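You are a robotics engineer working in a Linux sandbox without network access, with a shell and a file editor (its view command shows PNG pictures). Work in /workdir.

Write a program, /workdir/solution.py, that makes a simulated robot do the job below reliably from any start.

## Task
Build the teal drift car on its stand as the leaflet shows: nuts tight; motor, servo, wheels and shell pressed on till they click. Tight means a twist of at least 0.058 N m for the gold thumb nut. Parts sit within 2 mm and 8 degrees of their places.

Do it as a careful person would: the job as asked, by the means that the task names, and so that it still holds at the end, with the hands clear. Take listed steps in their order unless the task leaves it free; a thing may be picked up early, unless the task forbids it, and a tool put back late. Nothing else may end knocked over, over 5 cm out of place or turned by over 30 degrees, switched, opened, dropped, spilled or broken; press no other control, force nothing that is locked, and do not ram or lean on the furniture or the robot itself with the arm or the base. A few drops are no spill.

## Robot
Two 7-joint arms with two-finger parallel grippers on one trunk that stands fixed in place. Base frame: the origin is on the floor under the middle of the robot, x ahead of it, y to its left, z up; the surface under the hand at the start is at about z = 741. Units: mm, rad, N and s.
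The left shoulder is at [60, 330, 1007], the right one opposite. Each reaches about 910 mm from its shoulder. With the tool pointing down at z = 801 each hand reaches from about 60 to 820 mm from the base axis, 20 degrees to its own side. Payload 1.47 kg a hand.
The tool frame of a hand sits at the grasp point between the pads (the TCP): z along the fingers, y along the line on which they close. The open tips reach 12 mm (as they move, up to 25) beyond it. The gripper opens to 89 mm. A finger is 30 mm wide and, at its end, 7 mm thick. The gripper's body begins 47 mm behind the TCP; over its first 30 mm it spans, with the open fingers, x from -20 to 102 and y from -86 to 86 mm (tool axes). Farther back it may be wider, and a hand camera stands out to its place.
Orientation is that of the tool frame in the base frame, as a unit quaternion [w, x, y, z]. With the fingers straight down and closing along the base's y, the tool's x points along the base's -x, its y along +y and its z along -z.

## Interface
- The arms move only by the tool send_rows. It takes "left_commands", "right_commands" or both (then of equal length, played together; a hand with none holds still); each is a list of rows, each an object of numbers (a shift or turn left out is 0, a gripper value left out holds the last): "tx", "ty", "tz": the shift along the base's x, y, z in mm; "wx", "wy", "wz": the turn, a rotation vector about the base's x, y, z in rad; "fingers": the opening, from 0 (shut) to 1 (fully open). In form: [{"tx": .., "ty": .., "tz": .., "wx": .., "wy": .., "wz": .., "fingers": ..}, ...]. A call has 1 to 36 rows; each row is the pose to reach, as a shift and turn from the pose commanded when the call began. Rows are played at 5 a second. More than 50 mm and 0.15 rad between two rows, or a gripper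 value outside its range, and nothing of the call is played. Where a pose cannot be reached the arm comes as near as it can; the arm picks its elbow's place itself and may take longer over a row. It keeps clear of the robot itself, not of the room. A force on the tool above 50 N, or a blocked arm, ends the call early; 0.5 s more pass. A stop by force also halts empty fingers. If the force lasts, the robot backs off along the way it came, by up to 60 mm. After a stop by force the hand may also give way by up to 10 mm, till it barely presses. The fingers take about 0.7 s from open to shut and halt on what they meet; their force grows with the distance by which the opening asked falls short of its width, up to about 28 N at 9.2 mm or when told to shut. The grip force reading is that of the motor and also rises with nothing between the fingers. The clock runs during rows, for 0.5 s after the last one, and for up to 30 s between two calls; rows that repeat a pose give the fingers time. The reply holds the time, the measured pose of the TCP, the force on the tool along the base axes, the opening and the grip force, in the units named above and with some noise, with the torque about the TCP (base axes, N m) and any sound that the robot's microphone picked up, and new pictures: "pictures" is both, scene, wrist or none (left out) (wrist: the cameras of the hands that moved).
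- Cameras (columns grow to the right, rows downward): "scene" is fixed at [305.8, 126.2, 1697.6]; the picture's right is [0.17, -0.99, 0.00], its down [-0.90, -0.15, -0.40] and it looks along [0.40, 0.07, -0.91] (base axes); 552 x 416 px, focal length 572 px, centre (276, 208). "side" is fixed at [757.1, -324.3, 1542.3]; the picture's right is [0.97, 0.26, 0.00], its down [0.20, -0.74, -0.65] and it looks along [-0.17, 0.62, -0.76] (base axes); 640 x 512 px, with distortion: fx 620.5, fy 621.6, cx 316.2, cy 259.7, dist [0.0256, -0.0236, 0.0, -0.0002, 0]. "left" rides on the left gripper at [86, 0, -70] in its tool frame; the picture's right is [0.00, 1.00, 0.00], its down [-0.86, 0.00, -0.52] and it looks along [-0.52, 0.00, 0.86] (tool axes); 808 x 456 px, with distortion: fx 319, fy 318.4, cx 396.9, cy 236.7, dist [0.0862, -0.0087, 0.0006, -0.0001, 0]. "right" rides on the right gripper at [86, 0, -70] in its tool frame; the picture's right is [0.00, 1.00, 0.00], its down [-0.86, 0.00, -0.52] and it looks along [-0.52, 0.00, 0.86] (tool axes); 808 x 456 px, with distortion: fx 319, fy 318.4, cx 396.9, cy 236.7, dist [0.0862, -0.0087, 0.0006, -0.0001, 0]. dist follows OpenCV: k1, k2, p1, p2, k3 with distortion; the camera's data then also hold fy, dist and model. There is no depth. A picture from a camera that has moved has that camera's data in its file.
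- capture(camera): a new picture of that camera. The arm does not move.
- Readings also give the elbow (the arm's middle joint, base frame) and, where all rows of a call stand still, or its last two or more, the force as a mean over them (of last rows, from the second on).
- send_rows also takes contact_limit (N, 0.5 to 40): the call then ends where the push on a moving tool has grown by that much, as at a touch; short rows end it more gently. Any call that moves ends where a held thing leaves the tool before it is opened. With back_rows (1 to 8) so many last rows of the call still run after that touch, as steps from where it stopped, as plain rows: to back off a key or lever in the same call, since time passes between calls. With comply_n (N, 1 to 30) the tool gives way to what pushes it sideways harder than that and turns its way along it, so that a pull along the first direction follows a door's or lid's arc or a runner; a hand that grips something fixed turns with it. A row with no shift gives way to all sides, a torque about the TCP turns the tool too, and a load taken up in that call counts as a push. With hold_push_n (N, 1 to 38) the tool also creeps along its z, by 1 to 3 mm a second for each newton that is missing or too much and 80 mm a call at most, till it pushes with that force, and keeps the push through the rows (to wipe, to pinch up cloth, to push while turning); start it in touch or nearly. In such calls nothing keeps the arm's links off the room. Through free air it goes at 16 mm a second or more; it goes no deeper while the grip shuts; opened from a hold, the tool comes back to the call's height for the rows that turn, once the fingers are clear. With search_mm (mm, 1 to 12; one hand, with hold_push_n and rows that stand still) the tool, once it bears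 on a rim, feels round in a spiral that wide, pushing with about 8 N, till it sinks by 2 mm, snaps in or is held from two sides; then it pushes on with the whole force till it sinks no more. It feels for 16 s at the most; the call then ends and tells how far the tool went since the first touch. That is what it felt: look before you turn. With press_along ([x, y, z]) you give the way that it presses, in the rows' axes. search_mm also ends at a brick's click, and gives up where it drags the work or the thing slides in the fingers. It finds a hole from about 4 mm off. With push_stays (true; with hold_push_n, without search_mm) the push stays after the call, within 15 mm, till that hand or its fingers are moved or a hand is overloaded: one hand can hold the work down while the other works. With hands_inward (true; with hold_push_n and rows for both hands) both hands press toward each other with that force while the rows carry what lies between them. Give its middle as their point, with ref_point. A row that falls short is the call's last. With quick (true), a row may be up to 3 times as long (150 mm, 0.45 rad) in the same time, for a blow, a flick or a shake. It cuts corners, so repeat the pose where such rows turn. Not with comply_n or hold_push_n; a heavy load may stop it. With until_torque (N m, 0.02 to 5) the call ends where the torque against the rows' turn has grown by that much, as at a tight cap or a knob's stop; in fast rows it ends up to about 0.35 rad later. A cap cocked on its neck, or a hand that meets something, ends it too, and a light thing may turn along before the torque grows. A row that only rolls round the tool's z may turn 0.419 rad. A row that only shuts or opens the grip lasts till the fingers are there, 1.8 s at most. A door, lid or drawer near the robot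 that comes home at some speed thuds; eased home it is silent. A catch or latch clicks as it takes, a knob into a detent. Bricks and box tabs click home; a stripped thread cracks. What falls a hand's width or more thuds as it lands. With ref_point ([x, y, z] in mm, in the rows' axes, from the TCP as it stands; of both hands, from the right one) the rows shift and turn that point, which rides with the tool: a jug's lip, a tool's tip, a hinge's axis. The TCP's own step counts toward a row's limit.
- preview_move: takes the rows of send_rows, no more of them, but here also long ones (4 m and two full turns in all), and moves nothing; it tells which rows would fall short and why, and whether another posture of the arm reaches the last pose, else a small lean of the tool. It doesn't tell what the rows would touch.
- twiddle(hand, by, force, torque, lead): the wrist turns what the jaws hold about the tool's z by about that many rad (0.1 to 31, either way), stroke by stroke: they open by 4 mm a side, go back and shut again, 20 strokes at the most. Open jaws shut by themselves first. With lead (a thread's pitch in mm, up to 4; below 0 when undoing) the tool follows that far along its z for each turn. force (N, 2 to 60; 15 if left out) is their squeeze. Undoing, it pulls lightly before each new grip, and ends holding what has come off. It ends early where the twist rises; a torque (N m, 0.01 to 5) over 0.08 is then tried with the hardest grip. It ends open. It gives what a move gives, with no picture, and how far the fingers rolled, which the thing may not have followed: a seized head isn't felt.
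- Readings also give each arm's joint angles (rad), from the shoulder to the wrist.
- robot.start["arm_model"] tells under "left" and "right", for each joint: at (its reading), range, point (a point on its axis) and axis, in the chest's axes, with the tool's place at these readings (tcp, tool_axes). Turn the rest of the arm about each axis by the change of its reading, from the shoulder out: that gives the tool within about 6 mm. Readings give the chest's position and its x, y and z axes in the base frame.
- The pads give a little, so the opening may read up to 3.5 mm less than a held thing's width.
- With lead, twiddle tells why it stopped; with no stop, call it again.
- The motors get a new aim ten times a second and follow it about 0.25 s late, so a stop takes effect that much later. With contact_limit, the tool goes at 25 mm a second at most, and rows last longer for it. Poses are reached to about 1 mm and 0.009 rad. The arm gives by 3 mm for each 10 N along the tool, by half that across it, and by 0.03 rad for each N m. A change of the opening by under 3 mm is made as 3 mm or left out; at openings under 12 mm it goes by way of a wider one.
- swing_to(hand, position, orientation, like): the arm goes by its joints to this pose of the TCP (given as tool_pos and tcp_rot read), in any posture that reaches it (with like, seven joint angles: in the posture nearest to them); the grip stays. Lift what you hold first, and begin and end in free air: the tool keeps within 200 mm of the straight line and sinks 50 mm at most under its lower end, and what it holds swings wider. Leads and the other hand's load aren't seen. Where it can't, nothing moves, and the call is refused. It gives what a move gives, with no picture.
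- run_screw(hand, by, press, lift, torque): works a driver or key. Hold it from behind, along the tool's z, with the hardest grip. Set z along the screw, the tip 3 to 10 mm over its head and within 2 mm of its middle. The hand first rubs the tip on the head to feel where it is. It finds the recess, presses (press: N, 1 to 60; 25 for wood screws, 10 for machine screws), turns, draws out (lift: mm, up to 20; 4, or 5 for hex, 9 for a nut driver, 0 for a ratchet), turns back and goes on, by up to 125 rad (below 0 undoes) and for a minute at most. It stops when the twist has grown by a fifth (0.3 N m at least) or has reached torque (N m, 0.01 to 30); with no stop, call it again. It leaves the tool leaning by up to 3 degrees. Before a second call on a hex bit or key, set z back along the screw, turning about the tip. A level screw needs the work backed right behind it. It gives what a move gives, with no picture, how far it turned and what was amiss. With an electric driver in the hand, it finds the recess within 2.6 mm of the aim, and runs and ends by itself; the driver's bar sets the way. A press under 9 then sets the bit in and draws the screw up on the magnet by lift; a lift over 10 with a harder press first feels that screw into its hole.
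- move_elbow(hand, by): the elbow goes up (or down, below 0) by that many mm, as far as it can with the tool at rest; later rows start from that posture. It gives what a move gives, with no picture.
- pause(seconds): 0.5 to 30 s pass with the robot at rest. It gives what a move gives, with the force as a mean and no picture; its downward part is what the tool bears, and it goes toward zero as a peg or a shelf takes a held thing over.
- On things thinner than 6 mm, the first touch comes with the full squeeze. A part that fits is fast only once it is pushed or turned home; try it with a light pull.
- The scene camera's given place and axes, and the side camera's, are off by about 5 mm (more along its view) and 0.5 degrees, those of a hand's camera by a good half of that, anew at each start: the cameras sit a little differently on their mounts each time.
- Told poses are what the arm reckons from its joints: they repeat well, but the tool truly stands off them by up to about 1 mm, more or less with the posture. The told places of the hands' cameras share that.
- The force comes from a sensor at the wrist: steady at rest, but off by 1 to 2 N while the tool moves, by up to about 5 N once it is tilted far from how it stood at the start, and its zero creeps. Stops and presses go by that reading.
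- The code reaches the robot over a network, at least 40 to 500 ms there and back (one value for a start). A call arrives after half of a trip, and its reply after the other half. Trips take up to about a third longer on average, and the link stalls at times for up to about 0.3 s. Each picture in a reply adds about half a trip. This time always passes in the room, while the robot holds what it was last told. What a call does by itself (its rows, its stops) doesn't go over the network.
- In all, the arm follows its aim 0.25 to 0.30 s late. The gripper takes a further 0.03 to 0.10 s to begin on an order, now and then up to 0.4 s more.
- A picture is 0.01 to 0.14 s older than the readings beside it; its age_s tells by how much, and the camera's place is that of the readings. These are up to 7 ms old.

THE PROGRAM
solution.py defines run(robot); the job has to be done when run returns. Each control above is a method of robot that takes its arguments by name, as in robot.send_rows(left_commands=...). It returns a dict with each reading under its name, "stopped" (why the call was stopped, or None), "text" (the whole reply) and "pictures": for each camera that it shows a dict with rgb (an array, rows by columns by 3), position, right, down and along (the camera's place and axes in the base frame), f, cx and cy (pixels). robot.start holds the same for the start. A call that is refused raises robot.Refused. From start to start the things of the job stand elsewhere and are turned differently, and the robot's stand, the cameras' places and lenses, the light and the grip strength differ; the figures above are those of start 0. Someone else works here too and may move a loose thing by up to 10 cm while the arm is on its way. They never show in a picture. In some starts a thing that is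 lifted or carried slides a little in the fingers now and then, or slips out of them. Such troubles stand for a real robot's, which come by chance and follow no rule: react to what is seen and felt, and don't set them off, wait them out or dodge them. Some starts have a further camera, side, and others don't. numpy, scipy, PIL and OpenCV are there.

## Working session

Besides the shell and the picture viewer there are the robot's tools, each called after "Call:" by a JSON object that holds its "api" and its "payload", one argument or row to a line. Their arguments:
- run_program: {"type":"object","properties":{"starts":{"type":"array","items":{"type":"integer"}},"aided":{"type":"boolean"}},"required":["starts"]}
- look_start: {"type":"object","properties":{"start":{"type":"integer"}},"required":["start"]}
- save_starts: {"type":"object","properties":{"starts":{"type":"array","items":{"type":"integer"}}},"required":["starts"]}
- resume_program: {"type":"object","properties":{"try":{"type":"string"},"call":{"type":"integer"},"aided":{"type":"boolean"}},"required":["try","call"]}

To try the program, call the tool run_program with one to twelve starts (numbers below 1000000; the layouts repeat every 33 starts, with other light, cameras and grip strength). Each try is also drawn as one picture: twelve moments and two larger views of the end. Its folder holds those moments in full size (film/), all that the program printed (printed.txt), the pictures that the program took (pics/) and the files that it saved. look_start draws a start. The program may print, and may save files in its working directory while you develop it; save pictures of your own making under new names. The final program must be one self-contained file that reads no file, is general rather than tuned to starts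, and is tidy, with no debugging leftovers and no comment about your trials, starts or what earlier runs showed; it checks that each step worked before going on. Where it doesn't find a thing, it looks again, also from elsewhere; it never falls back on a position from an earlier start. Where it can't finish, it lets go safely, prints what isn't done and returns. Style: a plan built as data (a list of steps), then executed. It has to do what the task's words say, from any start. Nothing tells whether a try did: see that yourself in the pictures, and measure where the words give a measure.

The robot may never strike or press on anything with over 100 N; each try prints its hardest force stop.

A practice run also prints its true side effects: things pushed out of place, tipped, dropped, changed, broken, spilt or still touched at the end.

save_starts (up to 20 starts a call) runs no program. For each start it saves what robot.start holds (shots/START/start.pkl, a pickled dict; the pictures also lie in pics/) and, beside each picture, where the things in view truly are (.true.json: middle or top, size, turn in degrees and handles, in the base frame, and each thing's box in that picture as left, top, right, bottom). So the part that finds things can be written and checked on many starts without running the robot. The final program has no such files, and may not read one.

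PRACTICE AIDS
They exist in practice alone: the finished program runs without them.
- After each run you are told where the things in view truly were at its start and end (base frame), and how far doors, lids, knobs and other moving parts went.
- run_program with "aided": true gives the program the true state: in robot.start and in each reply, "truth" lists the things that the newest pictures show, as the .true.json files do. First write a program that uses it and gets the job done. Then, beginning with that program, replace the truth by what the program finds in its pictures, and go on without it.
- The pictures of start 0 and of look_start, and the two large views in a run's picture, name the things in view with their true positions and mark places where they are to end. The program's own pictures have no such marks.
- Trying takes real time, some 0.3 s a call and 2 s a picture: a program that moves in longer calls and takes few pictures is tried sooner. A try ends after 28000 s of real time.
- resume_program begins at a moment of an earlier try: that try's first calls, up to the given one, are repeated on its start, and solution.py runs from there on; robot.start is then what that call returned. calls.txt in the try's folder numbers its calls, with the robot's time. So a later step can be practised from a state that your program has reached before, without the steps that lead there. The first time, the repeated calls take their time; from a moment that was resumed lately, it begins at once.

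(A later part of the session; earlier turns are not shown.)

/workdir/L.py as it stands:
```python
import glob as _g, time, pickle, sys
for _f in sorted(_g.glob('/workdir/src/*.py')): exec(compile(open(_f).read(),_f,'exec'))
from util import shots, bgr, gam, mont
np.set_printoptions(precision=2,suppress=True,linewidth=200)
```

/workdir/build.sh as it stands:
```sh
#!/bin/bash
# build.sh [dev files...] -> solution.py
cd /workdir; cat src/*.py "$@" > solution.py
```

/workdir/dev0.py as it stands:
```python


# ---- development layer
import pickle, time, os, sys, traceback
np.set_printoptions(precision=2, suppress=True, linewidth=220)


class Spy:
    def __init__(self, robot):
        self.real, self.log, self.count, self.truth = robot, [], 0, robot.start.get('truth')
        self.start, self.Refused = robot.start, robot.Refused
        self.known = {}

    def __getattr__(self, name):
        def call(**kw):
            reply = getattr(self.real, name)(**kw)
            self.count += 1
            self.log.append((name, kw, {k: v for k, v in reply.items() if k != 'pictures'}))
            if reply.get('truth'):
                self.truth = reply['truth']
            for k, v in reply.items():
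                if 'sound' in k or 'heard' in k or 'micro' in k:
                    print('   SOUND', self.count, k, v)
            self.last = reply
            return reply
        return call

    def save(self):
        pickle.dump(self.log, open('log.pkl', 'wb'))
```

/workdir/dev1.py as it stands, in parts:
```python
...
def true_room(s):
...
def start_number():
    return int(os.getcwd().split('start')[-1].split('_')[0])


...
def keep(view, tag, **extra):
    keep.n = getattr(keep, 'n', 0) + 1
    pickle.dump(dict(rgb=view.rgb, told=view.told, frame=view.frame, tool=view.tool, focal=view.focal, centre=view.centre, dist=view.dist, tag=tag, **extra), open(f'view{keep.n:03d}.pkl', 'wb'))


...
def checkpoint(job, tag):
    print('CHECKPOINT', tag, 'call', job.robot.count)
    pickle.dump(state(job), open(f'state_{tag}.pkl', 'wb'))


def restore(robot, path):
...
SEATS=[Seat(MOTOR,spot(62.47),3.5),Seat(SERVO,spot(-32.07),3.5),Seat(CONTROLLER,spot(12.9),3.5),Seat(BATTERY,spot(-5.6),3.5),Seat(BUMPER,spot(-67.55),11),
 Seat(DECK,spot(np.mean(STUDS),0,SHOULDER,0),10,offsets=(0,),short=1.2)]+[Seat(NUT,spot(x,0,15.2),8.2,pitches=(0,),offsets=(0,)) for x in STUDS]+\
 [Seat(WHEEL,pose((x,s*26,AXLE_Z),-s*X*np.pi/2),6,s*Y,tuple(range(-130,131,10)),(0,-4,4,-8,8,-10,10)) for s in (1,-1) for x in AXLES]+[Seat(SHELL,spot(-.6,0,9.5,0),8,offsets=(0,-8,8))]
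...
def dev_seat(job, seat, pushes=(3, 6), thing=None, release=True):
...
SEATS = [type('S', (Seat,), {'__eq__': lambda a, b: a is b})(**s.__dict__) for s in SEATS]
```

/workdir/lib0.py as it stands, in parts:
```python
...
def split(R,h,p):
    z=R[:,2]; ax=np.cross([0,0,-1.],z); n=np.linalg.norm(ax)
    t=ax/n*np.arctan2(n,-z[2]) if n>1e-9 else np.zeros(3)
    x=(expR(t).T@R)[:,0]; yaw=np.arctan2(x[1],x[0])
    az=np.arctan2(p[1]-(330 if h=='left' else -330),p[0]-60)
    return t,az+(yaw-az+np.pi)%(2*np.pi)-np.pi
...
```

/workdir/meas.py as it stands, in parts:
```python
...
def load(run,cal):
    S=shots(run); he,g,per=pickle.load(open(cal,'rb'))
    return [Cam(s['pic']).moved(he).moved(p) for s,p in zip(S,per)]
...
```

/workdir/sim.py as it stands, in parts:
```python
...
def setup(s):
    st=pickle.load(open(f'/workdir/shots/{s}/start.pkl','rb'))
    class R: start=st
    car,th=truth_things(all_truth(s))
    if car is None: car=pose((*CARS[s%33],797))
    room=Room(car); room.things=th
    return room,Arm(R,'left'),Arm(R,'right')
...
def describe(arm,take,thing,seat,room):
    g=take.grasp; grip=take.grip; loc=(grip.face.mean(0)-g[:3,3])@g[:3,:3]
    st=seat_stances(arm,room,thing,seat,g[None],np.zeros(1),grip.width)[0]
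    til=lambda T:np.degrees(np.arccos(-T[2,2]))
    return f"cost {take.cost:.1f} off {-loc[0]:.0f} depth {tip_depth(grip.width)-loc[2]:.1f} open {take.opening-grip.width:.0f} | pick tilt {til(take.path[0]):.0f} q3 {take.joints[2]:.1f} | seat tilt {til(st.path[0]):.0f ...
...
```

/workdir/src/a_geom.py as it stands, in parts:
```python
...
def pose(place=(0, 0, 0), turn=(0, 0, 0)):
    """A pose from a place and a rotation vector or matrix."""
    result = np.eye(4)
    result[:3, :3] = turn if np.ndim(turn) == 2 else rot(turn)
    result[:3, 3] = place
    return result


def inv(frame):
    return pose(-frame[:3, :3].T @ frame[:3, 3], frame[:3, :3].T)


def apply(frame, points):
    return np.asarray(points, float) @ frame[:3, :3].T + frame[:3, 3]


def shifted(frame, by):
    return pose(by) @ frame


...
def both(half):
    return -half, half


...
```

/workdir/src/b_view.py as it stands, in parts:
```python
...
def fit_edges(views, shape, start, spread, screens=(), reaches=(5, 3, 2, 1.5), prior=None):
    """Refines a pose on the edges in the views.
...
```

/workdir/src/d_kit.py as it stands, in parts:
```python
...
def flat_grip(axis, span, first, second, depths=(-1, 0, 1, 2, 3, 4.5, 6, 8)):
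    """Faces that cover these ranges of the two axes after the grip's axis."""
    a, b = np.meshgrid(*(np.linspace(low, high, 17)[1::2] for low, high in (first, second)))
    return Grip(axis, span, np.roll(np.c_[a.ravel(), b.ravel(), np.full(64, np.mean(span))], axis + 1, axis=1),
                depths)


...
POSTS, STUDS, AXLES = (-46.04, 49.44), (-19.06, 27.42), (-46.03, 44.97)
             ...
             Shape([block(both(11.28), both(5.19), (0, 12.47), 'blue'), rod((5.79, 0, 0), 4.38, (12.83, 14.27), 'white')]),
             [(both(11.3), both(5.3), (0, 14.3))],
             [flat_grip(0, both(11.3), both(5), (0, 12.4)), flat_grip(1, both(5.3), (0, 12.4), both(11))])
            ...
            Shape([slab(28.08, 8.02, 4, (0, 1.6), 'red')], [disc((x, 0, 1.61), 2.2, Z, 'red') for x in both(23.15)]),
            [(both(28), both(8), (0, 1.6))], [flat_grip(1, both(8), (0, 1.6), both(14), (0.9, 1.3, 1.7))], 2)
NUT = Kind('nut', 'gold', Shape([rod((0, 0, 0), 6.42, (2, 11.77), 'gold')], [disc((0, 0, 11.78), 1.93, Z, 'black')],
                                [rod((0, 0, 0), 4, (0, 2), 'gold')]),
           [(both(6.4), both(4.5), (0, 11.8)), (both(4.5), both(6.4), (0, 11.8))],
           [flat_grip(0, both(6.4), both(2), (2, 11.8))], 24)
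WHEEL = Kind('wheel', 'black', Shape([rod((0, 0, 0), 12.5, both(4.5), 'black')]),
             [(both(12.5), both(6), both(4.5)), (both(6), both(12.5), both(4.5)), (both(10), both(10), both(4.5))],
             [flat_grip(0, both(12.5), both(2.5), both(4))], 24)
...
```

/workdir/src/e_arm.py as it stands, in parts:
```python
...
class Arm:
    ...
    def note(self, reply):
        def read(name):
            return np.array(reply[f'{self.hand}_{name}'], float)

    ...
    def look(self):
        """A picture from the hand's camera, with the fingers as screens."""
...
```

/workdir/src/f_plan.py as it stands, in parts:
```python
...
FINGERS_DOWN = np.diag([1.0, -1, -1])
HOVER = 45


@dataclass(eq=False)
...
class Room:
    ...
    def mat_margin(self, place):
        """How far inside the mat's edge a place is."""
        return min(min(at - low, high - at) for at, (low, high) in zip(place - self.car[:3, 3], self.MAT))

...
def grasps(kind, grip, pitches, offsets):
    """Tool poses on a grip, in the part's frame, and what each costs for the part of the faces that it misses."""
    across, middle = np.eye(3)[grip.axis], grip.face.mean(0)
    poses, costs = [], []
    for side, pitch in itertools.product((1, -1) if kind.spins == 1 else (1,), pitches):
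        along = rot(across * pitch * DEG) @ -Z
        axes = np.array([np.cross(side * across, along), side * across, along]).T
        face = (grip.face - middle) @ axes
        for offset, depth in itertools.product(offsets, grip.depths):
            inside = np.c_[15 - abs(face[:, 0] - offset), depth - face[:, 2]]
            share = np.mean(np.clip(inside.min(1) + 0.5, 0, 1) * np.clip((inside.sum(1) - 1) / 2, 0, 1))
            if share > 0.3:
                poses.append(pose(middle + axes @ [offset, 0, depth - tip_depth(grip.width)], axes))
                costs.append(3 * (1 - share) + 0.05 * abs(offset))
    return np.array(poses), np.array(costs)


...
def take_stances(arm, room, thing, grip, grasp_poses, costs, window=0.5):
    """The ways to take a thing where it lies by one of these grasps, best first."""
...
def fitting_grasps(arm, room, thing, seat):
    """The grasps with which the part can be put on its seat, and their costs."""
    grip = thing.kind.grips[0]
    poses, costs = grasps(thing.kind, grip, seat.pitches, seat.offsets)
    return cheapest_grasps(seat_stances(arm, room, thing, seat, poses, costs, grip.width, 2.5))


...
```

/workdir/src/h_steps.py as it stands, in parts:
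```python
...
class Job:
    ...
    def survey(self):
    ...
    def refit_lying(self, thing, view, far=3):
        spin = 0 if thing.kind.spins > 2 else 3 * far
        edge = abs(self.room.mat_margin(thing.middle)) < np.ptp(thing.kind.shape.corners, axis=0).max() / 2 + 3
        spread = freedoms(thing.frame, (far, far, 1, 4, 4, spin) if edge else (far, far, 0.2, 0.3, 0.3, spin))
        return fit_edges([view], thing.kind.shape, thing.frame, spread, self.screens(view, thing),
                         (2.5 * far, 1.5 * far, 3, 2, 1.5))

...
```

```bash
cd /workdir && python3 - <<'E'
import pickle
st=pickle.load(open('shots/2/start.pkl','rb'))
print(st['arm_model']['left']['range'])
L=pickle.load(open('runs/014_start2/log.pkl','rb'))
for i in (47,48,49,215,216): print(L[i][0], L[i][2]['text'][:900]); print()
print(L[216][2].keys())
E
python3 - <<'E'
import re
s=open('/workdir/src/f_plan.py').read()
s=s.replace("inside = np.c_[15 - abs(face[:, 0] - offset), depth - face[:, 2]]","inside = np.c_[15 - abs(face[:, 0] - offset), depth - PAD_SETBACK - face[:, 2]]")
s=s.replace("HOVER = 45\n","HOVER = 45\nPAD_SETBACK = 1.2\n")
open('/workdir/src/f_plan.py','w').write(s)
s=open('/workdir/src/d_kit.py').read()
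s=s.replace("""[(both(28), both(8), (0, 1.6))], [flat_grip(1, both(8), (0, 1.6), both(14), (0.9, 1.3, 1.7))], 2)""",
"""[(both(28), both(8), (0, 1.6))],
            [flat_grip(0, both(28.08), both(4), (0, 1.6), (3.5, 4.5, 6)), flat_grip(1, both(8), (0, 1.6), both(14), (3.5, 4.5))], 2)""")
s=s.replace("[(both(11.3), both(5.3), (0, 14.3))],","[(both(11.3), both(5.3), (0, 12.5)), ((1.4, 10.2), both(4.4), (12.5, 14.3))],")
open('/workdir/src/d_kit.py','w').write(s)
s=open('/workdir/src/h_steps.py').read()
s=s.replace("edge = abs(self.room.mat_margin(thing.middle)) < np.ptp(thing.kind.shape.corners, axis=0).max() / 2 + 3","edge = -np.ptp(thing.kind.shape.corners, axis=0).max() / 2 < self.room.mat_margin(thing.middle) < 3")
open('/workdir/src/h_steps.py','w').write(s)
s=open('/workdir/dev1.py').read()
s=s.replace("10,offsets=(0,),short=1.2)","10,offsets=(0,),short=6)")
open('/workdir/dev1.py','w').write(s)
E
cat > t.py <<'E'
exec(open('sim.py').read().split("if __name__")[0])
SEATS[5].short=6
for s in (2,10,3,4):
    room,L,Rr=setup(s)
    for k,seat in enumerate(SEATS):
        c=[t for t in room.things if t.kind is seat.kind and not t.fitted]
        if seat.kind is WHEEL: c=[t for t in c if t.frame[1,2]*seat.out[1]>0]
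        if not c: continue
        th=c[0]
        if k>=5:
            P,C=fitting_grasps(L,room,th,seat)
            tk=take_stances(L,room,th,seat.kind.grips[0],P,C) if len(P) else []
            print(s,seat.kind.name,th.frame[:2,3].round(),len(P),describe(L,tk[0],th,seat,room) if tk else 'NONE')
        th.frame=room.car@seat.frame; th.fitted=True
E
python3 t.py
```

```text
[[-3.05433, 3.05433], [-2.02458, 2.05949], [-3.05433, 3.05433], [-0.05236, 3.15905], [-3.05433, 3.05433], [-1.65806, 3.10669], [-3.05433, 3.05433]]
send_rows time_s: 60.9
left_tool_pos: [724.4, 176.3, 840.3]
left_tcp_rot: [0.003, 1.0, 0.0, -0.001]
left_wrist_force: [0.5, -1.1, 15.3]
left_ft_torque: [0.02, 0.04, 0.01]
left_gripper_width: 0.0
left_grip_force: 21.8
left_joint angles: [0.22, 0.89, 0.009, 1.086, -0.002, 1.166, 0.227]
left_elbow: [314.1, 273.0, 1151.1]
right_tool_pos: [399.4, -399.8, 999.9]
right_tcp_rot: [0.0, 1.0, 0.0, 0.001]
right_wrist_force: [0.0, -0.2, 0.0]
right_ft_torque: [0.02, 0.0, 0.0]
right_gripper_width: 88.8
right_grip_force: 0.1
right_joint angles: [-0.166, -0.44, -0.031, 2.37, -0.014, 1.21, -0.188]
right_elbow: [-16.9, -319.0, 1293.9]
left joints allow a turn about the tool's z of: [3.491, -3.142]
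chest position: [-0.3, 0.0, 1006.9]
chest axes: [[1.0, 0.0, 0.0003], [0.0, 1.0, 0.0001], [-0.0003, -0.0001, 1.0]]

send_rows time_s: 62.2
left_tool_pos: [724.6, 176.1, 839.4]
left_tcp_rot: [0.003, 1.0, 0.0, 0.002]
left_wrist_force: [1.0, -0.3, 18.6]
left_ft_torque: [-0.01, 0.03, 0.0]
left_gripper_width: 0.0
left_grip_force: 22.1
left_joint angles: [0.222, 0.888, 0.009, 1.093, -0.002, 1.155, 0.227]
left_elbow: [313.9, 272.1, 1151.2]
right_tool_pos: [399.3, -399.9, 1000.0]
right_tcp_rot: [0.0, 1.0, 0.0, 0.001]
right_wrist_force: [-0.1, -0.3, 0.0]
right_ft_torque: [0.04, 0.0, 0.0]
right_gripper_width: 88.8
right_grip_force: 0.1
right_joint angles: [-0.166, -0.44, -0.031, 2.37, -0.014, 1.21, -0.188]
right_elbow: [-16.9, -319.0, 1293.9]
left joints allow a turn about the tool's z of: [3.491, -3.142]
chest position: [-0.4, 0.0, 1006.9]
chest axes: [[1.0, 0.0, 0.0004], [0.0, 1.0, 0.0001], [-0.0004, -0.0001, 1.0]]
heard: snap

send_rows time_s: 63.4
left_tool_pos: [724.8, 176.0, 839.3]
left_tcp_rot: [0.001, 1.0, 0.0, -0.002]
left_wrist_force: [0.9, 0.0, 22.0]
left_ft_torque: [0.04, 0.11, 0.0]
left_gripper_width: 0.0
left_grip_force: 22.2
left_joint angles: [0.223, 0.899, 0.007, 1.073, -0.003, 1.173, 0.229]
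left_elbow: [315.0, 271.9, 1148.0]
right_tool_pos: [399.2, -399.9, 1000.0]
right_tcp_rot: [0.0, 1.0, 0.0, 0.001]
right_wrist_force: [0.0, -0.3, 0.2]
right_ft_torque: [0.03, 0.0, -0.01]
right_gripper_width: 88.8
right_grip_force: 0.0
right_joint angles: [-0.166, -0.44, -0.031, 2.37, -0.014, 1.211, -0.188]
right_elbow: [-16.9, -319.0, 1293.9]
left joints allow a turn about the tool's z of: [3.491, -3.142]
chest position: [-0.5, 0.0, 1006.9]
chest axes: [[1.0, 0.0, 0.0005], [0.0, 1.0, 0.0001], [-0.0005, -0.0001, 1.0]]

capture taken

send_rows time_s: 256.5
left_tool_pos: [636.9, 174.8, 845.5]
left_tcp_rot: [0.002, 0.712, 0.702, -0.003]
left_wrist_force: [0.0, 0.0, -0.8]
left_ft_torque: [0.07, 0.04, 0.01]
left_gripper_width: 12.9
left_grip_force: 26.8
left_joint angles: [0.262, 0.55, -0.002, 1.644, 0.009, 0.948, 1.813]
left_elbow: [251.0, 279.1, 1228.8]
right_tool_pos: [399.6, -399.9, 1000.0]
right_tcp_rot: [0.0, 1.0, 0.0, 0.001]
right_wrist_force: [0.0, -0.5, -0.1]
right_ft_torque: [0.06, -0.01, -0.01]
right_gripper_width: 88.8
right_grip_force: 0.0
right_joint angles: [-0.166, -0.442, -0.033, 2.37, -0.014, 1.211, -0.188]
right_elbow: [-16.9, -319.0, 1293.9]
left joints allow a turn about the tool's z of: [5.411, -1.745]
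chest position: [-0.1, -0.2, 1007.0]
chest axes: [[1.0, 0.0, 0.0], [0.0, 1.0, 0.0], [0.0, 0.0, 1.0]]

dict_keys(['stopped', 'text', 'time_s', 'left_tool_pos', 'left_tcp_rot', 'left_wrist_force', 'left_ft_torque', 'left_gripper_width', 'left_grip_force', 'left_joint angles', 'left_elbow', 'right_tool_pos', 'right_tcp_rot', 'right_wrist_force', 'right_ft_torque', 'right_gripper_width', 'right_grip_force', 'right_joint angles', 'right_elbow', "left joints allow a turn about the tool's z of", 'chest position', 'chest axes', 'truth'])
2 top deck [680.  72.] 1 cost 1.3 off -0 depth 3.5 open 12 | pick tilt 0 q3 0.0 | seat tilt 0 cam 90 c 1.3 q4 1.50
2 nut [759. 369.] 6 cost 1.0 off -0 depth 3.0 open 12 | pick tilt 0 q3 0.0 | seat tilt 0 cam 0 c 0.0 q4 1.62
2 nut [448. -11.] 5 cost 1.3 off -0 depth 2.0 open 12 | pick tilt 0 q3 0.0 | seat tilt 0 cam 0 c 0.0 q4 1.35
2 wheel [563. 345.] 251 cost 2.7 off -10 depth 3.0 open 12 | pick tilt 0 q3 0.0 | seat tilt 15 cam -90 c 1.1 q4 1.42
2 wheel [606. 335.] 226 cost 0.7 off -4 depth 3.0 open 12 | pick tilt 0 q3 0.0 | seat tilt 0 cam -90 c 0.0 q4 1.31
2 wheel [590.  13.] 237 cost 2.7 off 10 depth 3.0 open 12 | pick tilt 0 q3 0.0 | seat tilt 15 cam -90 c 1.1 q4 1.28
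2 wheel [634.  16.] 86 cost 0.9 off 8 depth 3.0 open 12 | pick tilt 0 q3 0.0 | seat tilt 0 cam -90 c 0.1 q4 1.16
2 shell [779. 237.] 186 NONE
10 top deck [761.  -9.] 1 NONE
10 nut [755. 105.] 6 NONE
10 nut [622. -30.] 5 cost 1.0 off -0 depth 3.0 open 12 | pick tilt 0 q3 0.0 | seat tilt 0 cam 0 c 0.1 q4 1.26
10 wheel [548. 277.] 269 cost 3.1 off 10 depth 3.0 open 12 | pick tilt 0 q3 0.0 | seat tilt 15 cam 90 c 1.2 q4 1.36
10 wheel [591. 266.] 226 cost 1.2 off 4 depth 3.0 open 12 | pick tilt 0 q3 0.0 | seat tilt 0 cam 90 c 0.2 q4 1.23
10 wheel [626.  21.] 207 cost 2.8 off 10 depth 3.0 open 6 | pick tilt 0 q3 0.0 | seat tilt 15 cam -90 c 1.1 q4 1.15
10 wheel [669.  30.] 72 cost 0.9 off -8 depth 3.0 open 12 | pick tilt 0 q3 0.0 | seat tilt 0 cam 90 c 0.1 q4 1.01
10 shell [ 584. -143.] 172 cost 0.0 off -0 depth 13.0 open 12 | pick tilt 0 q3 0.0 | seat tilt 0 cam 0 c 0.0 q4 1.45
3 top deck [763.  13.] 1 NONE
3 nut [761. 159.] 6 NONE
3 nut [793. 112.] 5 NONE
3 wheel [536. 274.] 270 cost 3.0 off -10 depth 3.0 open 12 | pick tilt 0 q3 0.0 | seat tilt 15 cam -90 c 1.2 q4 1.36
3 wheel [579. 285.] 226 cost 1.2 off -4 depth 3.0 open 12 | pick tilt 0 q3 0.0 | seat tilt 0 cam -90 c 0.2 q4 1.23
3 wheel [587.  73.] 166 cost 2.8 off 10 depth 3.0 open 6 | pick tilt 0 q3 0.0 | seat tilt 15 cam -90 c 1.1 q4 1.15
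3 wheel [623.  49.] 72 cost 0.9 off -8 depth 3.0 open 12 | pick tilt 0 q3 0.0 | seat tilt 0 cam 90 c 0.1 q4 1.02
3 shell [601. -60.] 172 cost 0.4 off -0 depth 13.0 open 12 | pick tilt 0 q3 0.4 | seat tilt 0 cam 0 c 0.0 q4 1.45
4 top deck [759.  -2.] 1 NONE
4 nut [653. 280.] 6 cost 1.4 off -0 depth 3.0 open 12 | pick tilt 0 q3 0.0 | seat tilt 0 cam 0 c 0.0 q4 1.54
4 nut [559.  90.] 5 cost 1.0 off -0 depth 3.0 open 12 | pick tilt 0 q3 0.0 | seat tilt 0 cam -15 c 0.1 q4 1.26
4 wheel [547. 233.] 274 cost 3.1 off -10 depth 3.0 open 12 | pick tilt 0 q3 0.0 | seat tilt 15 cam -90 c 1.2 q4 1.36
4 wheel [591. 229.] 226 cost 1.1 off -4 depth 3.0 open 12 | pick tilt 0 q3 0.0 | seat tilt 0 cam -90 c 0.2 q4 1.23
4 wheel [537. -39.] 195 cost 2.4 off 10 depth 3.0 open 12 | pick tilt 0 q3 0.0 | seat tilt 15 cam -90 c 1.1 q4 1.15
4 wheel [579. -24.] 72 cost 0.9 off -8 depth 3.0 open 12 | pick tilt 0 q3 0.0 | seat tilt 0 cam 90 c 0.1 q4 1.01
4 shell [707. -74.] 172 cost 2.2 off 8 depth 10.0 open 12 | pick tilt 10 q3 0.0 | seat tilt 10 cam 0 c 0.3 q4 1.05
```

```bash
cd /workdir && cat > exp.py <<'E'

def rel(job, arm):
    return (inv(job.room.car) @ arm.tool)[:3, 3]


def try_nut(job, thing):
    arm = job.left
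    for k in range(8):
        j = arm.joints[6]
        r = job.robot.twiddle(hand='left', by=(1.1, 6.3, 12, 12, 12, 12, 12, 12)[k], force=15, torque=0.075, lead=0.7)
        arm.note(r); arm.aim = arm.tool
        print('twiddle', rel(job, arm), 'j7', j, arm.joints[6], arm.force, arm.torque, arm.width, '|', r['stopped'], '|', [l for l in r['text'].split('\n') if not l.startswith(('left_', 'right_', 'chest', 'time'))], r['time_s'])
        v = arm.look(); f, share = fit_edges([v], NUT.shape, pose(apply(job.room.car, [STUDS[0], 0, (inv(job.room.car) @ arm.tool @ thing.held)[2, 3]]), job.room.car[:3, :3]), (0.2, 0.2, 2, 0.3, 0.3, 0))
        print('   nut at', (inv(job.room.car) @ f)[:3, 3], share); keep(v, 'twiddled', kind='nut', at=f)
        if r['stopped'] or 'twist' in r['text']:
            break


def try_wheel(job, seat):
    arm = job.left
    thing = min((t for t in job.room.things if t.kind is WHEEL and not t.fitted and t.frame[1, 2] * seat.out[1] > 0), key=lambda t: -t.frame[0, 3])
    dev_seat(job, seat, (3, 6, 9, 12, 15, 18, 21), thing)


def run(robot):
    robot = Spy(robot)
    try:
        if start_number() == 2:
            job = restore(robot, '/workdir/runs/014_start2/state_done2.pkl')
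            for n in (3, 4, 5):
                dev_seat(job, SEATS[n], () if n == 5 else (3, 3, 6))
                checkpoint(job, f'done{n}')
            thing = dev_seat(job, SEATS[6], (2, 2), release=False)
            checkpoint(job, 'nut_on')
            try_nut(job, thing)
        else:
            job = Job(robot); job.room = true_room(start_number())
            job.survey()
            for t in job.room.things: t.frame = shifted(t.frame, Z * (job.room.level - 742))
            checkpoint(job, 'survey')
            for n in (9, 11):
                try_wheel(job, SEATS[n])
                checkpoint(job, f'done{n}')
            dev_seat(job, SEATS[12], (3, 6, 9, 12, 15, 18))
    except Exception:
        traceback.print_exc(file=sys.stdout)
    robot.save()
E
./build.sh dev0.py dev1.py exp.py
```

```text
(no output)
```

Call:
{"api": "resume_program", "payload": {
  "try": "014_start2",
  "call": 123,
  "aided": true
}}

```text
start 2: the program ran to its end; ended at 581 s after 110 calls; force stops 0; side effects: none; picture: runs/015_start2/film.png
truly, at the start (base frame, mm): green speed controller middle [432.0, 151.0, 745.0], turned -16.0 degrees; yellow battery middle [513.0, 244.0, 747.0], turned -61.0 degrees; pink foam bumper middle [765.0, 465.0, 747.0], turned -36.0 degrees; red top deck middle [680.0, 72.0, 754.0], turned -120.0 degrees; orange kit motor middle [550.0, 140.0, 750.0], turned -116.0 degrees; blue steering servo middle [663.0, 284.0, 749.0], turned 61.0 degrees; gold thumb nut middle [759.0, 369.0, 748.0], turned 22.0 degrees; gold thumb nut middle [448.0, -11.0, 746.0], turned 179.0 degrees; white-spoked kit wheel middle [563.0, 345.0, 758.0], turned -12.0 degrees; white-spoked kit wheel middle [606.0, 335.0,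 758.0], turned -12.0 degrees; white-spoked kit wheel middle [590.0, 13.0, 758.0], turned -176.0 degrees; white-spoked kit wheel middle [634.0, 16.0, 758.0], turned -176.0 degrees; teal body shell middle [779.0, 237.0, 764.0], turned 178.0 degrees; wheel rack middle [583.0, 340.0, 746.0], turned -102.0 degrees; wheel rack middle [611.0, 14.0, 746.0], turned -86.0 degrees; kit chassis middle [655.0, 175.0, 810.0], turned -90.0 degrees
truly, at the end (base frame, mm): green speed controller middle [668.0, 175.0, 804.0], turned -91.0 degrees; yellow battery middle [650.0, 175.0, 804.0], turned -90.0 degrees; pink foam bumper middle [588.0, 177.0, 804.0], turned 88.0 degrees; red top deck middle [659.0, 175.0, 812.0], turned -90.0 degrees; orange kit motor middle [718.0, 172.0, 807.0], turned -91.0 degrees; blue steering servo middle [623.0, 176.0, 806.0], turned -91.0 degrees; gold thumb nut middle [759.0, 370.0, 748.0], turned 16.0 degrees; gold thumb nut middle [448.0, -11.0, 746.0], turned 179.0 degrees; white-spoked kit wheel middle [563.0, 345.0, 758.0], turned -12.0 degrees; white-spoked kit wheel middle [606.0, 335.0, 758.0], turned -12.0 degrees; white-spoked kit wheel middle [590.0, 13.0, 758.0], turned -176.0 degrees; white-spoked kit wheel middle [634.0, 16.0, 758.0], turned -176.0 degrees; teal body shell middle [779.0, 237.0, 764.0], turned 178.0 degrees; kit chassis middle [655.0, 175.0, 810.0], turned -91.0 degrees; deck rest middle [680.0, 72.0, 747.0], turned -120.0 degrees; wheel rack middle [611.0, 14.0, 746.0], turned -86.0 degrees
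12.8 23.2 [-0.2  0.1 -0.1]
 gripped fit [ 0.5  -0.1  -0.01 -0.   -0.01  0.  ] 0.9180327868852459
 held vs plan [-0.43  0.23 -0.06  0.12 -0.03 -0.31] [-0.44  0.2  29.05] [-127.45 -127.06   -0.1 ]
 lifted fit [ 0.03  0.02  0.    0.   -0.04 -0.  ] [0.02 0.02 0.  ] 0.34782608695652173 3.6
 seat held [-0.02  0.02 -0.03] [-0.03  0.01 -0.  ] 0.2608695652173913 car [ 0.7   0.3   0.35 -0.01  0.01  0.04] 0.6825053995680346
 seat held [0.43 0.03 0.41] [-0.28  0.01 -0.  ] 0.43478260869565216 car [ 0.38  0.23  0.38  0.   -0.02  0.09] 0.7163120567375887
CHECKPOINT over6 call 212
   over part off seat [-0.09  0.53 10.85] F [0. 0. 0.] w 3.6 None
   touch part off seat [ 0.16  0.24 -2.25] F [-0.1  0.1  0. ] w 3.6 None
   push 2 part off seat [-0.74 -0.16 -3.06] F [0.3 0.  0. ] w 3.6 None
   push 2 part off seat [-0.76 -0.22 -3.55] F [ 0.4 -0.2  2.9] w 3.6 None
   eased part off seat [-0.32 -0.21 -3.46] F [-0.2 -1.4 -1.2] w 3.6 None
CHECKPOINT nut_on call 217
twiddle [-18.73   0.2   41.66] j7 1.827 0.682 [0.1 0.  0. ] [0.07 0.03 0.  ] 12.9 | None | ['fingers rolled: 1.1', 'strokes: 2'] 270.4
   nut at [-19.05  -0.03  12.66] 0.17647058823529413
twiddle [-19.63   1.32  41.54] j7 0.682 -2.25 [-0.1  0.  -0.1] [ 0.06 -0.02  0.01] 12.9 | None | ['fingers rolled: 6.301', 'strokes: 3'] 291.8
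   nut at [-19.06  -0.    13.12] 0.11764705882352941
twiddle [-18.89   1.17  41.83] j7 -2.25 -1.761 [0.  0.2 0.1] [0.03 0.01 0.01] 12.9 | None | ['fingers rolled: 12.008', 'strokes: 5'] 341.7
   nut at [-19.07   0.01  12.67] 0.14285714285714285
twiddle [-18.41   1.3   42.18] j7 -1.761 -1.267 [0.  0.1 0.2] [0.05 0.01 0.01] 12.9 | None | ['fingers rolled: 12.008', 'strokes: 5'] 391.6
   nut at [-19.02  -0.    13.25] 0.12121212121212122
twiddle [-18.41  -0.14  42.  ] j7 -1.267 -0.757 [ 0.2 -0.1  0.2] [0.08 0.04 0.  ] 12.9 | None | ['fingers rolled: 12.008', 'strokes: 6'] 441.7
   nut at [-19.08  -0.01  12.87] 0.09859154929577464
twiddle [-18.72   1.32  41.92] j7 -0.757 -0.243 [0.3 0.  0.3] [0.07 0.05 0.  ] 12.9 | None | ['fingers rolled: 12.008', 'strokes: 6'] 490.3
   nut at [-19.1   -0.08  12.55] 0.08823529411764706
twiddle [-20.1    0.98  42.02] j7 -0.243 -2.604 [0.3 0.  0.1] [0.06 0.06 0.  ] 12.9 | None | ['fingers rolled: 12.008', 'strokes: 5'] 532.9
   nut at [-19.06   0.01  13.02] 0.07894736842105263
twiddle [-18.85   0.44  42.23] j7 -2.604 -2.084 [0.  0.1 0.4] [0.05 0.01 0.  ] 12.9 | None | ['fingers rolled: 12.008', 'strokes: 5'] 581.2
   nut at [-19.08   0.02  12.93] 0.12195121951219512
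```

Call:
{"api": "run_program", "payload": {
  "starts": [43],
  "aided": true
}}

```text
start 43: the program ran to its end; ended at 135 s after 102 calls; force stops 0; side effects: none; picture: runs/016_start43/film.png
truly, at the start (base frame, mm): green speed controller middle [742.0, 143.0, 747.0], turned 83.0 degrees; yellow battery middle [631.0, 383.0, 747.0], turned 174.0 degrees; pink foam bumper middle [726.0, 45.0, 747.0], turned 87.0 degrees; red top deck middle [761.0, -10.0, 754.0], turned -99.0 degrees; orange kit motor middle [432.0, 151.0, 748.0], turned 176.0 degrees; blue steering servo middle [558.0, 120.0, 749.0], turned 171.0 degrees; gold thumb nut middle [755.0, 105.0, 748.0], turned -89.0 degrees; gold thumb nut middle [622.0, -30.0, 748.0], turned 162.0 degrees; white-spoked kit wheel middle [549.0, 277.0, 758.0], turned -14.0 degrees; white-spoked kit wheel middle [591.0, 266.0, 758.0], turned -14.0 degrees; white-spoked kit wheel middle [626.0, 20.0, 758.0], turned -168.0 degrees; white-spoked kit wheel middle [669.0, 30.0, 758.0], turned -168.0 degrees; teal body shell middle [584.0, -143.0, 764.0], turned 95.0 degrees; wheel rack middle [647.0, 25.0, 746.0], turned -78.0 degrees; green start lamp middle [540.0, -340.0, 755.0], turned -81.0 degrees; wheel rack middle [569.0, 271.0, 746.0], turned -104.0 degrees
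truly, at the end (base frame, mm): green speed controller middle [742.0, 143.0, 747.0], turned 83.0 degrees; yellow battery middle [631.0, 383.0, 747.0], turned 174.0 degrees; pink foam bumper middle [726.0, 45.0, 747.0], turned 87.0 degrees; red top deck middle [761.0, -10.0, 754.0], turned -99.0 degrees; orange kit motor middle [432.0, 151.0, 748.0], turned 176.0 degrees; blue steering servo middle [558.0, 120.0, 749.0], turned 171.0 degrees; gold thumb nut middle [755.0, 105.0, 748.0], turned -89.0 degrees; gold thumb nut middle [622.0, -30.0, 748.0], turned 162.0 degrees; white-spoked kit wheel middle [549.0, 276.0, 759.0], turned -15.0 degrees; white-spoked kit wheel middle [855.0, 274.0, 752.0], turned 78.0 degrees; white-spoked kit wheel middle [627.0, 20.0, 758.0], turned -168.0 degrees; white-spoked kit wheel middle [700.0, 99.0, 806.0], turned 0.0 degrees; teal body shell middle [654.0, 125.0, 823.0], turned -90.0 degrees; kit chassis middle [655.0, 125.0, 810.0], turned -90.0 degrees; wheel rack middle [647.0, 25.0, 746.0], turned -78.0 degrees; wheel rack middle [571.0, 271.0, 746.0], turned -104.0 degrees
9102564102564102 car [-0.26  0.1  -0.35  0.08 -0.09 -0.86] 0.7239747634069401
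CHECKPOINT over11 call 60
   over part off seat [-0.04 -8.23 -0.32] F [0. 0. 0.] w 24.8 None
   touch part off seat [-0.09 -0.03  0.95] F [ 0.4 -1.1 -0.1] w 24.8 stop
   push 3 part off seat [0.28 0.15 0.84] F [-0.5 -2.5  0.1] w 24.8 None
   push 6 part off seat [0.34 0.22 0.73] F [ 0.  -5.1  0.6] w 24.8 None
   push 9 part off seat [0.16 0.71 1.07] F [ 0.1 -8.8  0.2] w 24.8 None
   push 12 part off seat [0.2  0.95 1.14] F [ -1.  -10.5   0.3] w 24.8 None
   push 15 part off seat [0.31 1.21 1.66] F [ -1.2 -14.5   0.3] w 24.8 None
   SOUND 67 heard snap
   push 18 part off seat [0.07 1.61 1.56] F [ -0.9 -16.8   0.7] w 24.8 None
   push 21 part off seat [0.36 1.92 1.73] F [  0.2 -20.1   0.3] w 24.8 None
   eased part off seat [1.15 1.83 2.54] F [-0.8 -2.4  0.4] w 24.8 None
 result [ 45.4  -26.43   8.69] [88.36  0.77  0.83] 0.7333333333333333 0.742772424017791
CHECKPOINT done11 call 73
== shell
 hover fit [-0.62  0.57 -1.21 -0.   -0.11 -0.57] 0.9652777777777778
 near fit [-0.23 -0.06 -0.19  0.01  0.18 -0.07] 0.9787234042553191
 down None [-0.38 -0.32  0.55  0.19  0.07  0.08] [ 0.   0.4 -0.3]
 closed 56.0 of 59.0 21.5 [-0.2  0.3  0.4]
 gripped fit [ 0.1   0.01  0.11 -0.02 -0.07  0.07] 0.6542553191489362
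 held vs plan [ 0.32 -0.12  0.35 -0.24  0.11 -0.1 ] [ 0.35 -0.06 25.62] [179.86  -0.09  -0.1 ]
 lifted fit [-0.03 -0.01 -0.18  0.   -0.35  0.02] [-0.12 -0.01 -0.18] 0.6648936170212766 56.0
 seat held [ 0.26  0.07 -0.81] [ 0.05  0.91 -0.29] 0.6595744680851063 car [-0.27  0.    0.01 -0.   -0.   -0.02] 0.32608695652173914
 seat held [ 0.4   0.26 -1.35] [ 0.19  0.45 -0.29] 0.9787234042553191 car [0. 0. 0. 0. 0. 0.] 0.0
CHECKPOINT over12 call 90
   over part off seat [ 0.01 -0.17 10.97] F [0. 0. 0.] w 61.6 None
   touch part off seat [-0.25 -0.16 -2.14] F [ 0.   0.  -0.1] w 61.6 None
   push 3 part off seat [-0.71  0.2  -4.94] F [-0.5 -0.2 -0.1] w 61.6 None
   push 6 part off seat [-1.61  0.5  -6.33] F [-0.6  0.1  4. ] w 61.6 None
   push 9 part off seat [-1.75  0.45 -6.43] F [1.2 0.1 8.2] w 61.6 None
   push 12 part off seat [-1.65  0.5  -6.63] F [ 0.1 -0.4 11.8] w 61.6 None
   SOUND 96 heard snap
   push 15 part off seat [-1.66  0.45 -7.73] F [-0.8  0.7 13.4] w 61.6 None
   push 18 part off seat [-1.6   0.5  -7.73] F [-0.5 -0.4 17.7] w 61.6 None
   eased part off seat [-2.43  0.2  -7.73] F [ 0.1 -0.1  2.2] w 61.6 None
 result [-3.4  -0.26  4.24] [-0.14  1.39 -0.23] 0.9078947368421053 0.0
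```

```bash
cd /workdir; cat runs/015*/printed.txt | head -70; echo ======; cat runs/016*/printed.txt | head -60
```

```text
== battery
 hover fit [-0.26 -0.58 -0.08 -0.    0.01 -0.63] 0.9733333333333334
 near fit [ 0.32  0.01  0.05 -0.02  0.   -0.08] 0.6933333333333334
 down None [ 0.23 -0.12 -0.26 -0.01  0.02 -0.01] [0.2 0.2 0.2]
 closed 42.8 of 42.7 24.8 [0.  0.3 0.1]
 gripped fit [ 0.21 -0.32 -0.02 -0.01 -0.01 -0.36] 0.6266666666666667
 held vs plan [-0.1   0.32 -0.12  0.21  0.04  0.21] [-0.09  0.26 28.87] [-127.07 -127.34   -0.11]
 lifted fit [-2.16  0.13  2.21 -0.07  2.33  0.04] [-1.49  0.15  2.21] 0.896 42.8
 seat held [-1.06 -0.43  1.95] [3.28 0.17 0.23] 0.864 car [ 0.61  0.47  0.2   0.08 -0.06 -0.07] 0.7072243346007605
 seat held [-0.32 -0.04  0.53] [0.11 0.07 0.14] 0.8 car [ 0.35  0.54  0.1   0.14 -0.   -0.11] 0.6766528925619835
CHECKPOINT over3 call 140
   over part off seat [-0.04 -0.2   5.83] F [0. 0. 0.] w 42.8 None
   touch part off seat [-0.04 -0.19  2.83] F [-0.5  0.1  0.2] w 42.8 stop
   push 3 part off seat [-0.82  0.24  0.73] F [ 0.2 -0.6 -0.3] w 42.8 None
   push 3 part off seat [-1.13 -0.13 -0.26] F [0.7 0.6 2.3] w 42.8 None
   push 6 part off seat [-1.27 -0.23 -0.26] F [-0.8  0.1  6.3] w 42.8 None
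   eased part off seat [-0.8   0.24  0.12] F [-0.4 -0.4  1. ] w 42.8 None
 result [-5.12  0.39  2.86] [  0.35  -0.81 -89.95] 0.9215686274509803 0.7100175746924429
CHECKPOINT done3 call 149
== bumper
 hover fit [ 0.2  -0.43 -0.03 -0.01 -0.01 -0.09] 0.7922077922077922
 near fit [ 0.02  0.02 -0.01  0.02 -0.02 -0.47] 0.7922077922077922
 down None [ 0.02  0.18  0.63 -0.21  0.25  0.44] [ 0.   0.3 -0.1]
 closed 42.0 of 41.9 25.7 [0.2 0.2 0.1]
 gripped fit [ 1.81 -2.63  0.11  0.   -0.04 -5.82] 0.717391304347826
 held vs plan [-2.29  0.91 -0.32  1.01 -0.26  5.35] [ 1.49  0.84 27.43] [-118.63 -125.26   10.18]
 lifted fit [ 0.39 -0.33 -0.72  0.02  1.18 -0.07] [ 0.71 -0.34 -0.74] 0.6615384615384615 42.0
 seat held [ 0.4  -0.34 -0.29] [ 0.17 -0.08  0.  ] 0.6692307692307692 car [ 0.38  0.27  0.34  0.01  0.11 -0.49] 0.691717791411043
 seat held [ 0.49 -0.32 -0.36] [ 0.98 -0.01  0.02] 0.6923076923076923 car [ 0.18  0.34 -0.01  0.07 -0.09 -0.32] 0.6430868167202572
CHECKPOINT over4 call 166
   over part off seat [ 0.04  0.06 13.72] F [0. 0. 0.] w 42.0 None
   touch part off seat [-0.02 -0.03  9.52] F [ 0.  -0.1  0.4] w 42.0 stop
   push 3 part off seat [-0.2  -0.02  9.09] F [-1.3  0.2  2.6] w 42.0 None
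   push 3 part off seat [-1.8  -0.29  7.91] F [-0.4 -1.   2.3] w 42.0 None
   push 6 part off seat [-2.02 -0.44  7.63] F [-2.5 -0.1  6.1] w 42.0 None
   eased part off seat [-1.48 -0.92  8.15] F [-0.2  0.1  0.3] w 42.0 None
 result [-67.84   0.02   1.24] [  0.13  -0.23 -89.99] 0.9057971014492754 0.7160068846815835
CHECKPOINT done4 call 175
== top deck
 hover fit [ 0.44  0.14 -0.01  0.05 -0.02 -0.87] 0.9226519337016574
 near fit [-0.15  0.74  0.11 -0.14 -0.02  0.04] 0.9281767955801105
 down None [-0.06 -0.44  0.14  0.31  0.02  0.34] [ 0.1  0.1 -0.1]
 closed 56.3 of 56.16 27.3 [0.2 0.1 0. ]
 gripped fit [ 0.19 -0.27  0.22 -0.11  0.   -1.07] 0.9069767441860465
 held vs plan [ 0.31  0.33 -0.48 -0.05 -0.21  0.63] [ 0.27  0.34 18.63] [126.81 127.6    0.1 ]
 lifted fit [ 0.1   0.01 -0.32 -0.01  0.5  -0.04] [ 0.2   0.01 -0.32] 0.8875739644970414 56.3
 seat held [ 0.01  0.09 -0.12] [ 0.5  -0.06  0.05] 0.8698224852071006 car [ 0.16  0.51  0.03 -0.05  0.03  0.06] 0.7258536585365853
 seat held [ 0.03  0.1  -0.08] [-0.2  -0.04  0.05] 0.8816568047337278 car [0.57 0.68 0.07 0.02 0.05 0.06] 0.695201037613489
CHECKPOINT over5 call 192
   over part off seat [ 0.46 -0.09 12.15] F [0. 0. 0.] w 56.3 None
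   touch part off seat [ 0.2  -0.07  6.05] F [-0.1  0.2  0.7] w 56.3 None
 result [ 4.36  0.39 14.4 ] [-0.14 -0.02  0.19] 0.711764705882353 0.6962879640044994
CHECKPOINT done5 call 197
== nut
 hover fit [ 0.49  0.27 -0.04  0.   -0.    0.  ] 0.972972972972973
 near fit [-0.23  0.31 -0.07  0.    0.01 -0.  ] 0.9864864864864865
 down None [ 0.56 -0.02  0.24 -0.17  0.11  0.14] [ 0.   0.  -0.1]
 closed 12.9 of 12.8 23.2 [-0.2  0.1 -0.1]
 gripped fit [ 0.5  -0.1  -0.01 -0.   -0.01  0.  ] 0.9180327868852459
 held vs plan [-0.43  0.23 -0.06  0.12 -0.03 -0.31] [-0.44  0.2  29.05] [-127.45 -127.06   -0.1 ]
 lifted fit [ 0.03  0.02  0.    0.   -0.04 -0.  ] [0.02 0.02 0.  ] 0.34782608695652173 3.6
 seat held [-0.02  0.02 -0.03] [-0.03  0.01 -0.  ] 0.2608695652173913 car [ 0.7   0.3   0.35 -0.01  0.01  0.04] 0.6825053995680346
 seat held [0.43 0.03 0.41] [-0.28  0.01 -0.  ] 0.43478260869565216 car [ 0.38  0.23  0.38  0.   -0.02  0.09] 0.7163120567375887
CHECKPOINT over6 call 212
   over part off seat [-0.09  0.53 10.85] F [0. 0. 0.] w 3.6 None
   touch part off seat [ 0.16  0.24 -2.25] F [-0.1  0.1  0. ] w 3.6 None
   push 2 part off seat [-0.74 -0.16 -3.06] F [0.3 0.  0. ] w 3.6 None
   push 2 part off seat [-0.76 -0.22 -3.55] F [ 0.4 -0.2  2.9] w 3.6 None
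   eased part off seat [-0.32 -0.21 -3.46] F [-0.2 -1.4 -1.2] w 3.6 None
CHECKPOINT nut_on call 217
======
CHECKPOINT survey call 13
== wheel
 hover fit [ 0.23  0.02 -0.62 -0.02 -0.   -0.  ] 0.5777777777777777
 near fit [ 0.08  0.03  0.25 -0.02 -0.    0.  ] 0.5555555555555556
 down None [-0.18  0.61  0.   -0.19 -0.37  0.38] [0.  0.3 0. ]
 closed 24.8 of 25.0 24.7 [-0.1  0.3  0. ]
 gripped fit [ 0.86 -0.02 -1.11  0.03  0.   -0.  ] 0.8082191780821918
 held vs plan [-0.96  0.09  0.57  0.11  0.41 -0.28] [-4.88  0.08 21.23] [69.57 69.31 69.1 ]
 lifted fit [-1.09 -0.    1.01 -0.   -0.87  0.01] [-1.27 -0.    0.96] 1.0 24.8
 seat held [-1.41  0.01  0.47] [-0.32  0.02  0.  ] 0.9871794871794872 car [ 0.32 -0.08 -0.06  0.06  0.05  0.14] 0.7104337631887456
 seat held [-0.81  0.04 -0.25] [ 0.1   0.07 -0.  ] 0.9230769230769231 car [-0.18 -0.05 -0.15  0.07 -0.04  0.13] 0.6611195158850227
CHECKPOINT over9 call 30
   over part off seat [-0.17  8.25  0.91] F [0. 0. 0.] w 24.8 None
   touch part off seat [-0.33  3.85  0.31] F [0.2 1.2 0.2] w 24.8 stop
   push 3 part off seat [-0.01  3.67  0.45] F [-1.   3.3  0.3] w 24.8 None
   push 6 part off seat [0.2  3.42 1.42] F [0.1 5.1 0.3] w 24.8 None
   push 9 part off seat [0.22 3.24 1.49] F [0.5 8.8 0.6] w 24.8 None
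   push 12 part off seat [0.26 3.13 1.94] F [-0.1 10.5 -0.2] w 24.8 None
   push 15 part off seat [0.03 3.25 2.31] F [ 1.2 14.6  0.4] w 24.8 None
   push 18 part off seat [0.17 1.99 2.82] F [-0.6 16.6  0.9] w 24.8 None
   push 21 part off seat [ 0.47 -1.87  4.14] F [ 0.6 17.3  0.8] w 24.8 None
   eased part off seat [ 0.35 -1.83  4.96] F [1.  2.3 0.4] w 24.8 None
 result [44.28 26.04  9.18] [-89.9   -0.08   0.2 ] 0.4777777777777778 0.6919339164237124
CHECKPOINT done9 call 43
== wheel
 hover fit [ 0.34 -0.02  1.69 -0.01 -0.   -0.  ] 0.5888888888888889
 near fit [ 0.35 -0.04 -0.99  0.   -0.    0.  ] 0.6111111111111112
 down None [ 0.07  0.42  0.15 -0.    0.01 -0.03] [ 0.4 -0.2  0.1]
 closed 24.8 of 25.0 25.2 [ 0.4 -0.3  0.2]
 gripped fit [ 0.21 -0.01  0.45  0.03  0.    0.  ] 0.6582278481012658
 held vs plan [-0.49  0.12 -0.14 -0.06  0.01  0.09] [ 7.51  0.13 22.  ] [-69.28 -69.3   69.35]
 lifted fit [-1.    0.    1.11 -0.   -2.19  0.03] [-1.49  0.01  1.27] 1.0 24.8
 seat held [-1.47  0.01  1.29] [-2.18 -0.05  0.01] 1.0 car [-0.    0.21 -0.3   0.02 -0.09 -0.88] 0.7294617563739377
 seat held [-1.51  0.01  1.3 ] [-2.35 -0.05  0.  ] 0.9102564102564102 car [-0.26  0.1  -0.35  0.08 -0.09 -0.86] 0.7239747634069401
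CHECKPOINT over11 call 60
   over part off seat [-0.04 -8.23 -0.32] F [0. 0. 0.] w 24.8 None
   touch part off seat [-0.09 -0.03  0.95] F [ 0.4 -1.1 -0.1] w 24.8 stop
   push 3 part off seat [0.28 0.15 0.84] F [-0.5 -2.5  0.1] w 24.8 None
   push 6 part off seat [0.34 0.22 0.73] F [ 0.  -5.1  0.6] w 24.8 None
   push 9 part off seat [0.16 0.71 1.07] F [ 0.1 -8.8  0.2] w 24.8 None
   push 12 part off seat [0.2  0.95 1.14] F [ -1.  -10.5   0.3] w 24.8 None
   push 15 part off seat [0.31 1.21 1.66] F [ -1.2 -14.5   0.3] w 24.8 None
   SOUND 67 heard snap
   push 18 part off seat [0.07 1.61 1.56] F [ -0.9 -16.8   0.7] w 24.8 None
   push 21 part off seat [0.36 1.92 1.73] F [  0.2 -20.1   0.3] w 24.8 None
   eased part off seat [1.15 1.83 2.54] F [-0.8 -2.4  0.4] w 24.8 None
 result [ 45.4  -26.43   8.69] [88.36  0.77  0.83] 0.7333333333333333 0.742772424017791
CHECKPOINT done11 call 73
== shell
 hover fit [-0.62  0.57 -1.21 -0.   -0.11 -0.57] 0.9652777777777778
 near fit [-0.23 -0.06 -0.19  0.01  0.18 -0.07] 0.9787234042553191
 down None [-0.38 -0.32  0.55  0.19  0.07  0.08] [ 0.   0.4 -0.3]
 closed 56.0 of 59.0 21.5 [-0.2  0.3  0.4]
 gripped fit [ 0.1   0.01  0.11 -0.02 -0.07  0.07] 0.6542553191489362
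 held vs plan [ 0.32 -0.12  0.35 -0.24  0.11 -0.1 ] [ 0.35 -0.06 25.62] [179.86  -0.09  -0.1 ]
 lifted fit [-0.03 -0.01 -0.18  0.   -0.35  0.02] [-0.12 -0.01 -0.18] 0.6648936170212766 56.0
 seat held [ 0.26  0.07 -0.81] [ 0.05  0.91 -0.29] 0.6595744680851063 car [-0.27  0.    0.01 -0.   -0.   -0.02] 0.32608695652173914
 seat held [ 0.4   0.26 -1.35] [ 0.19  0.45 -0.29] 0.9787234042553191 car [0. 0. 0. 0. 0. 0.] 0.0
CHECKPOINT over12 call 90
   over part off seat [ 0.01 -0.17 10.97] F [0. 0. 0.] w 61.6 None
```

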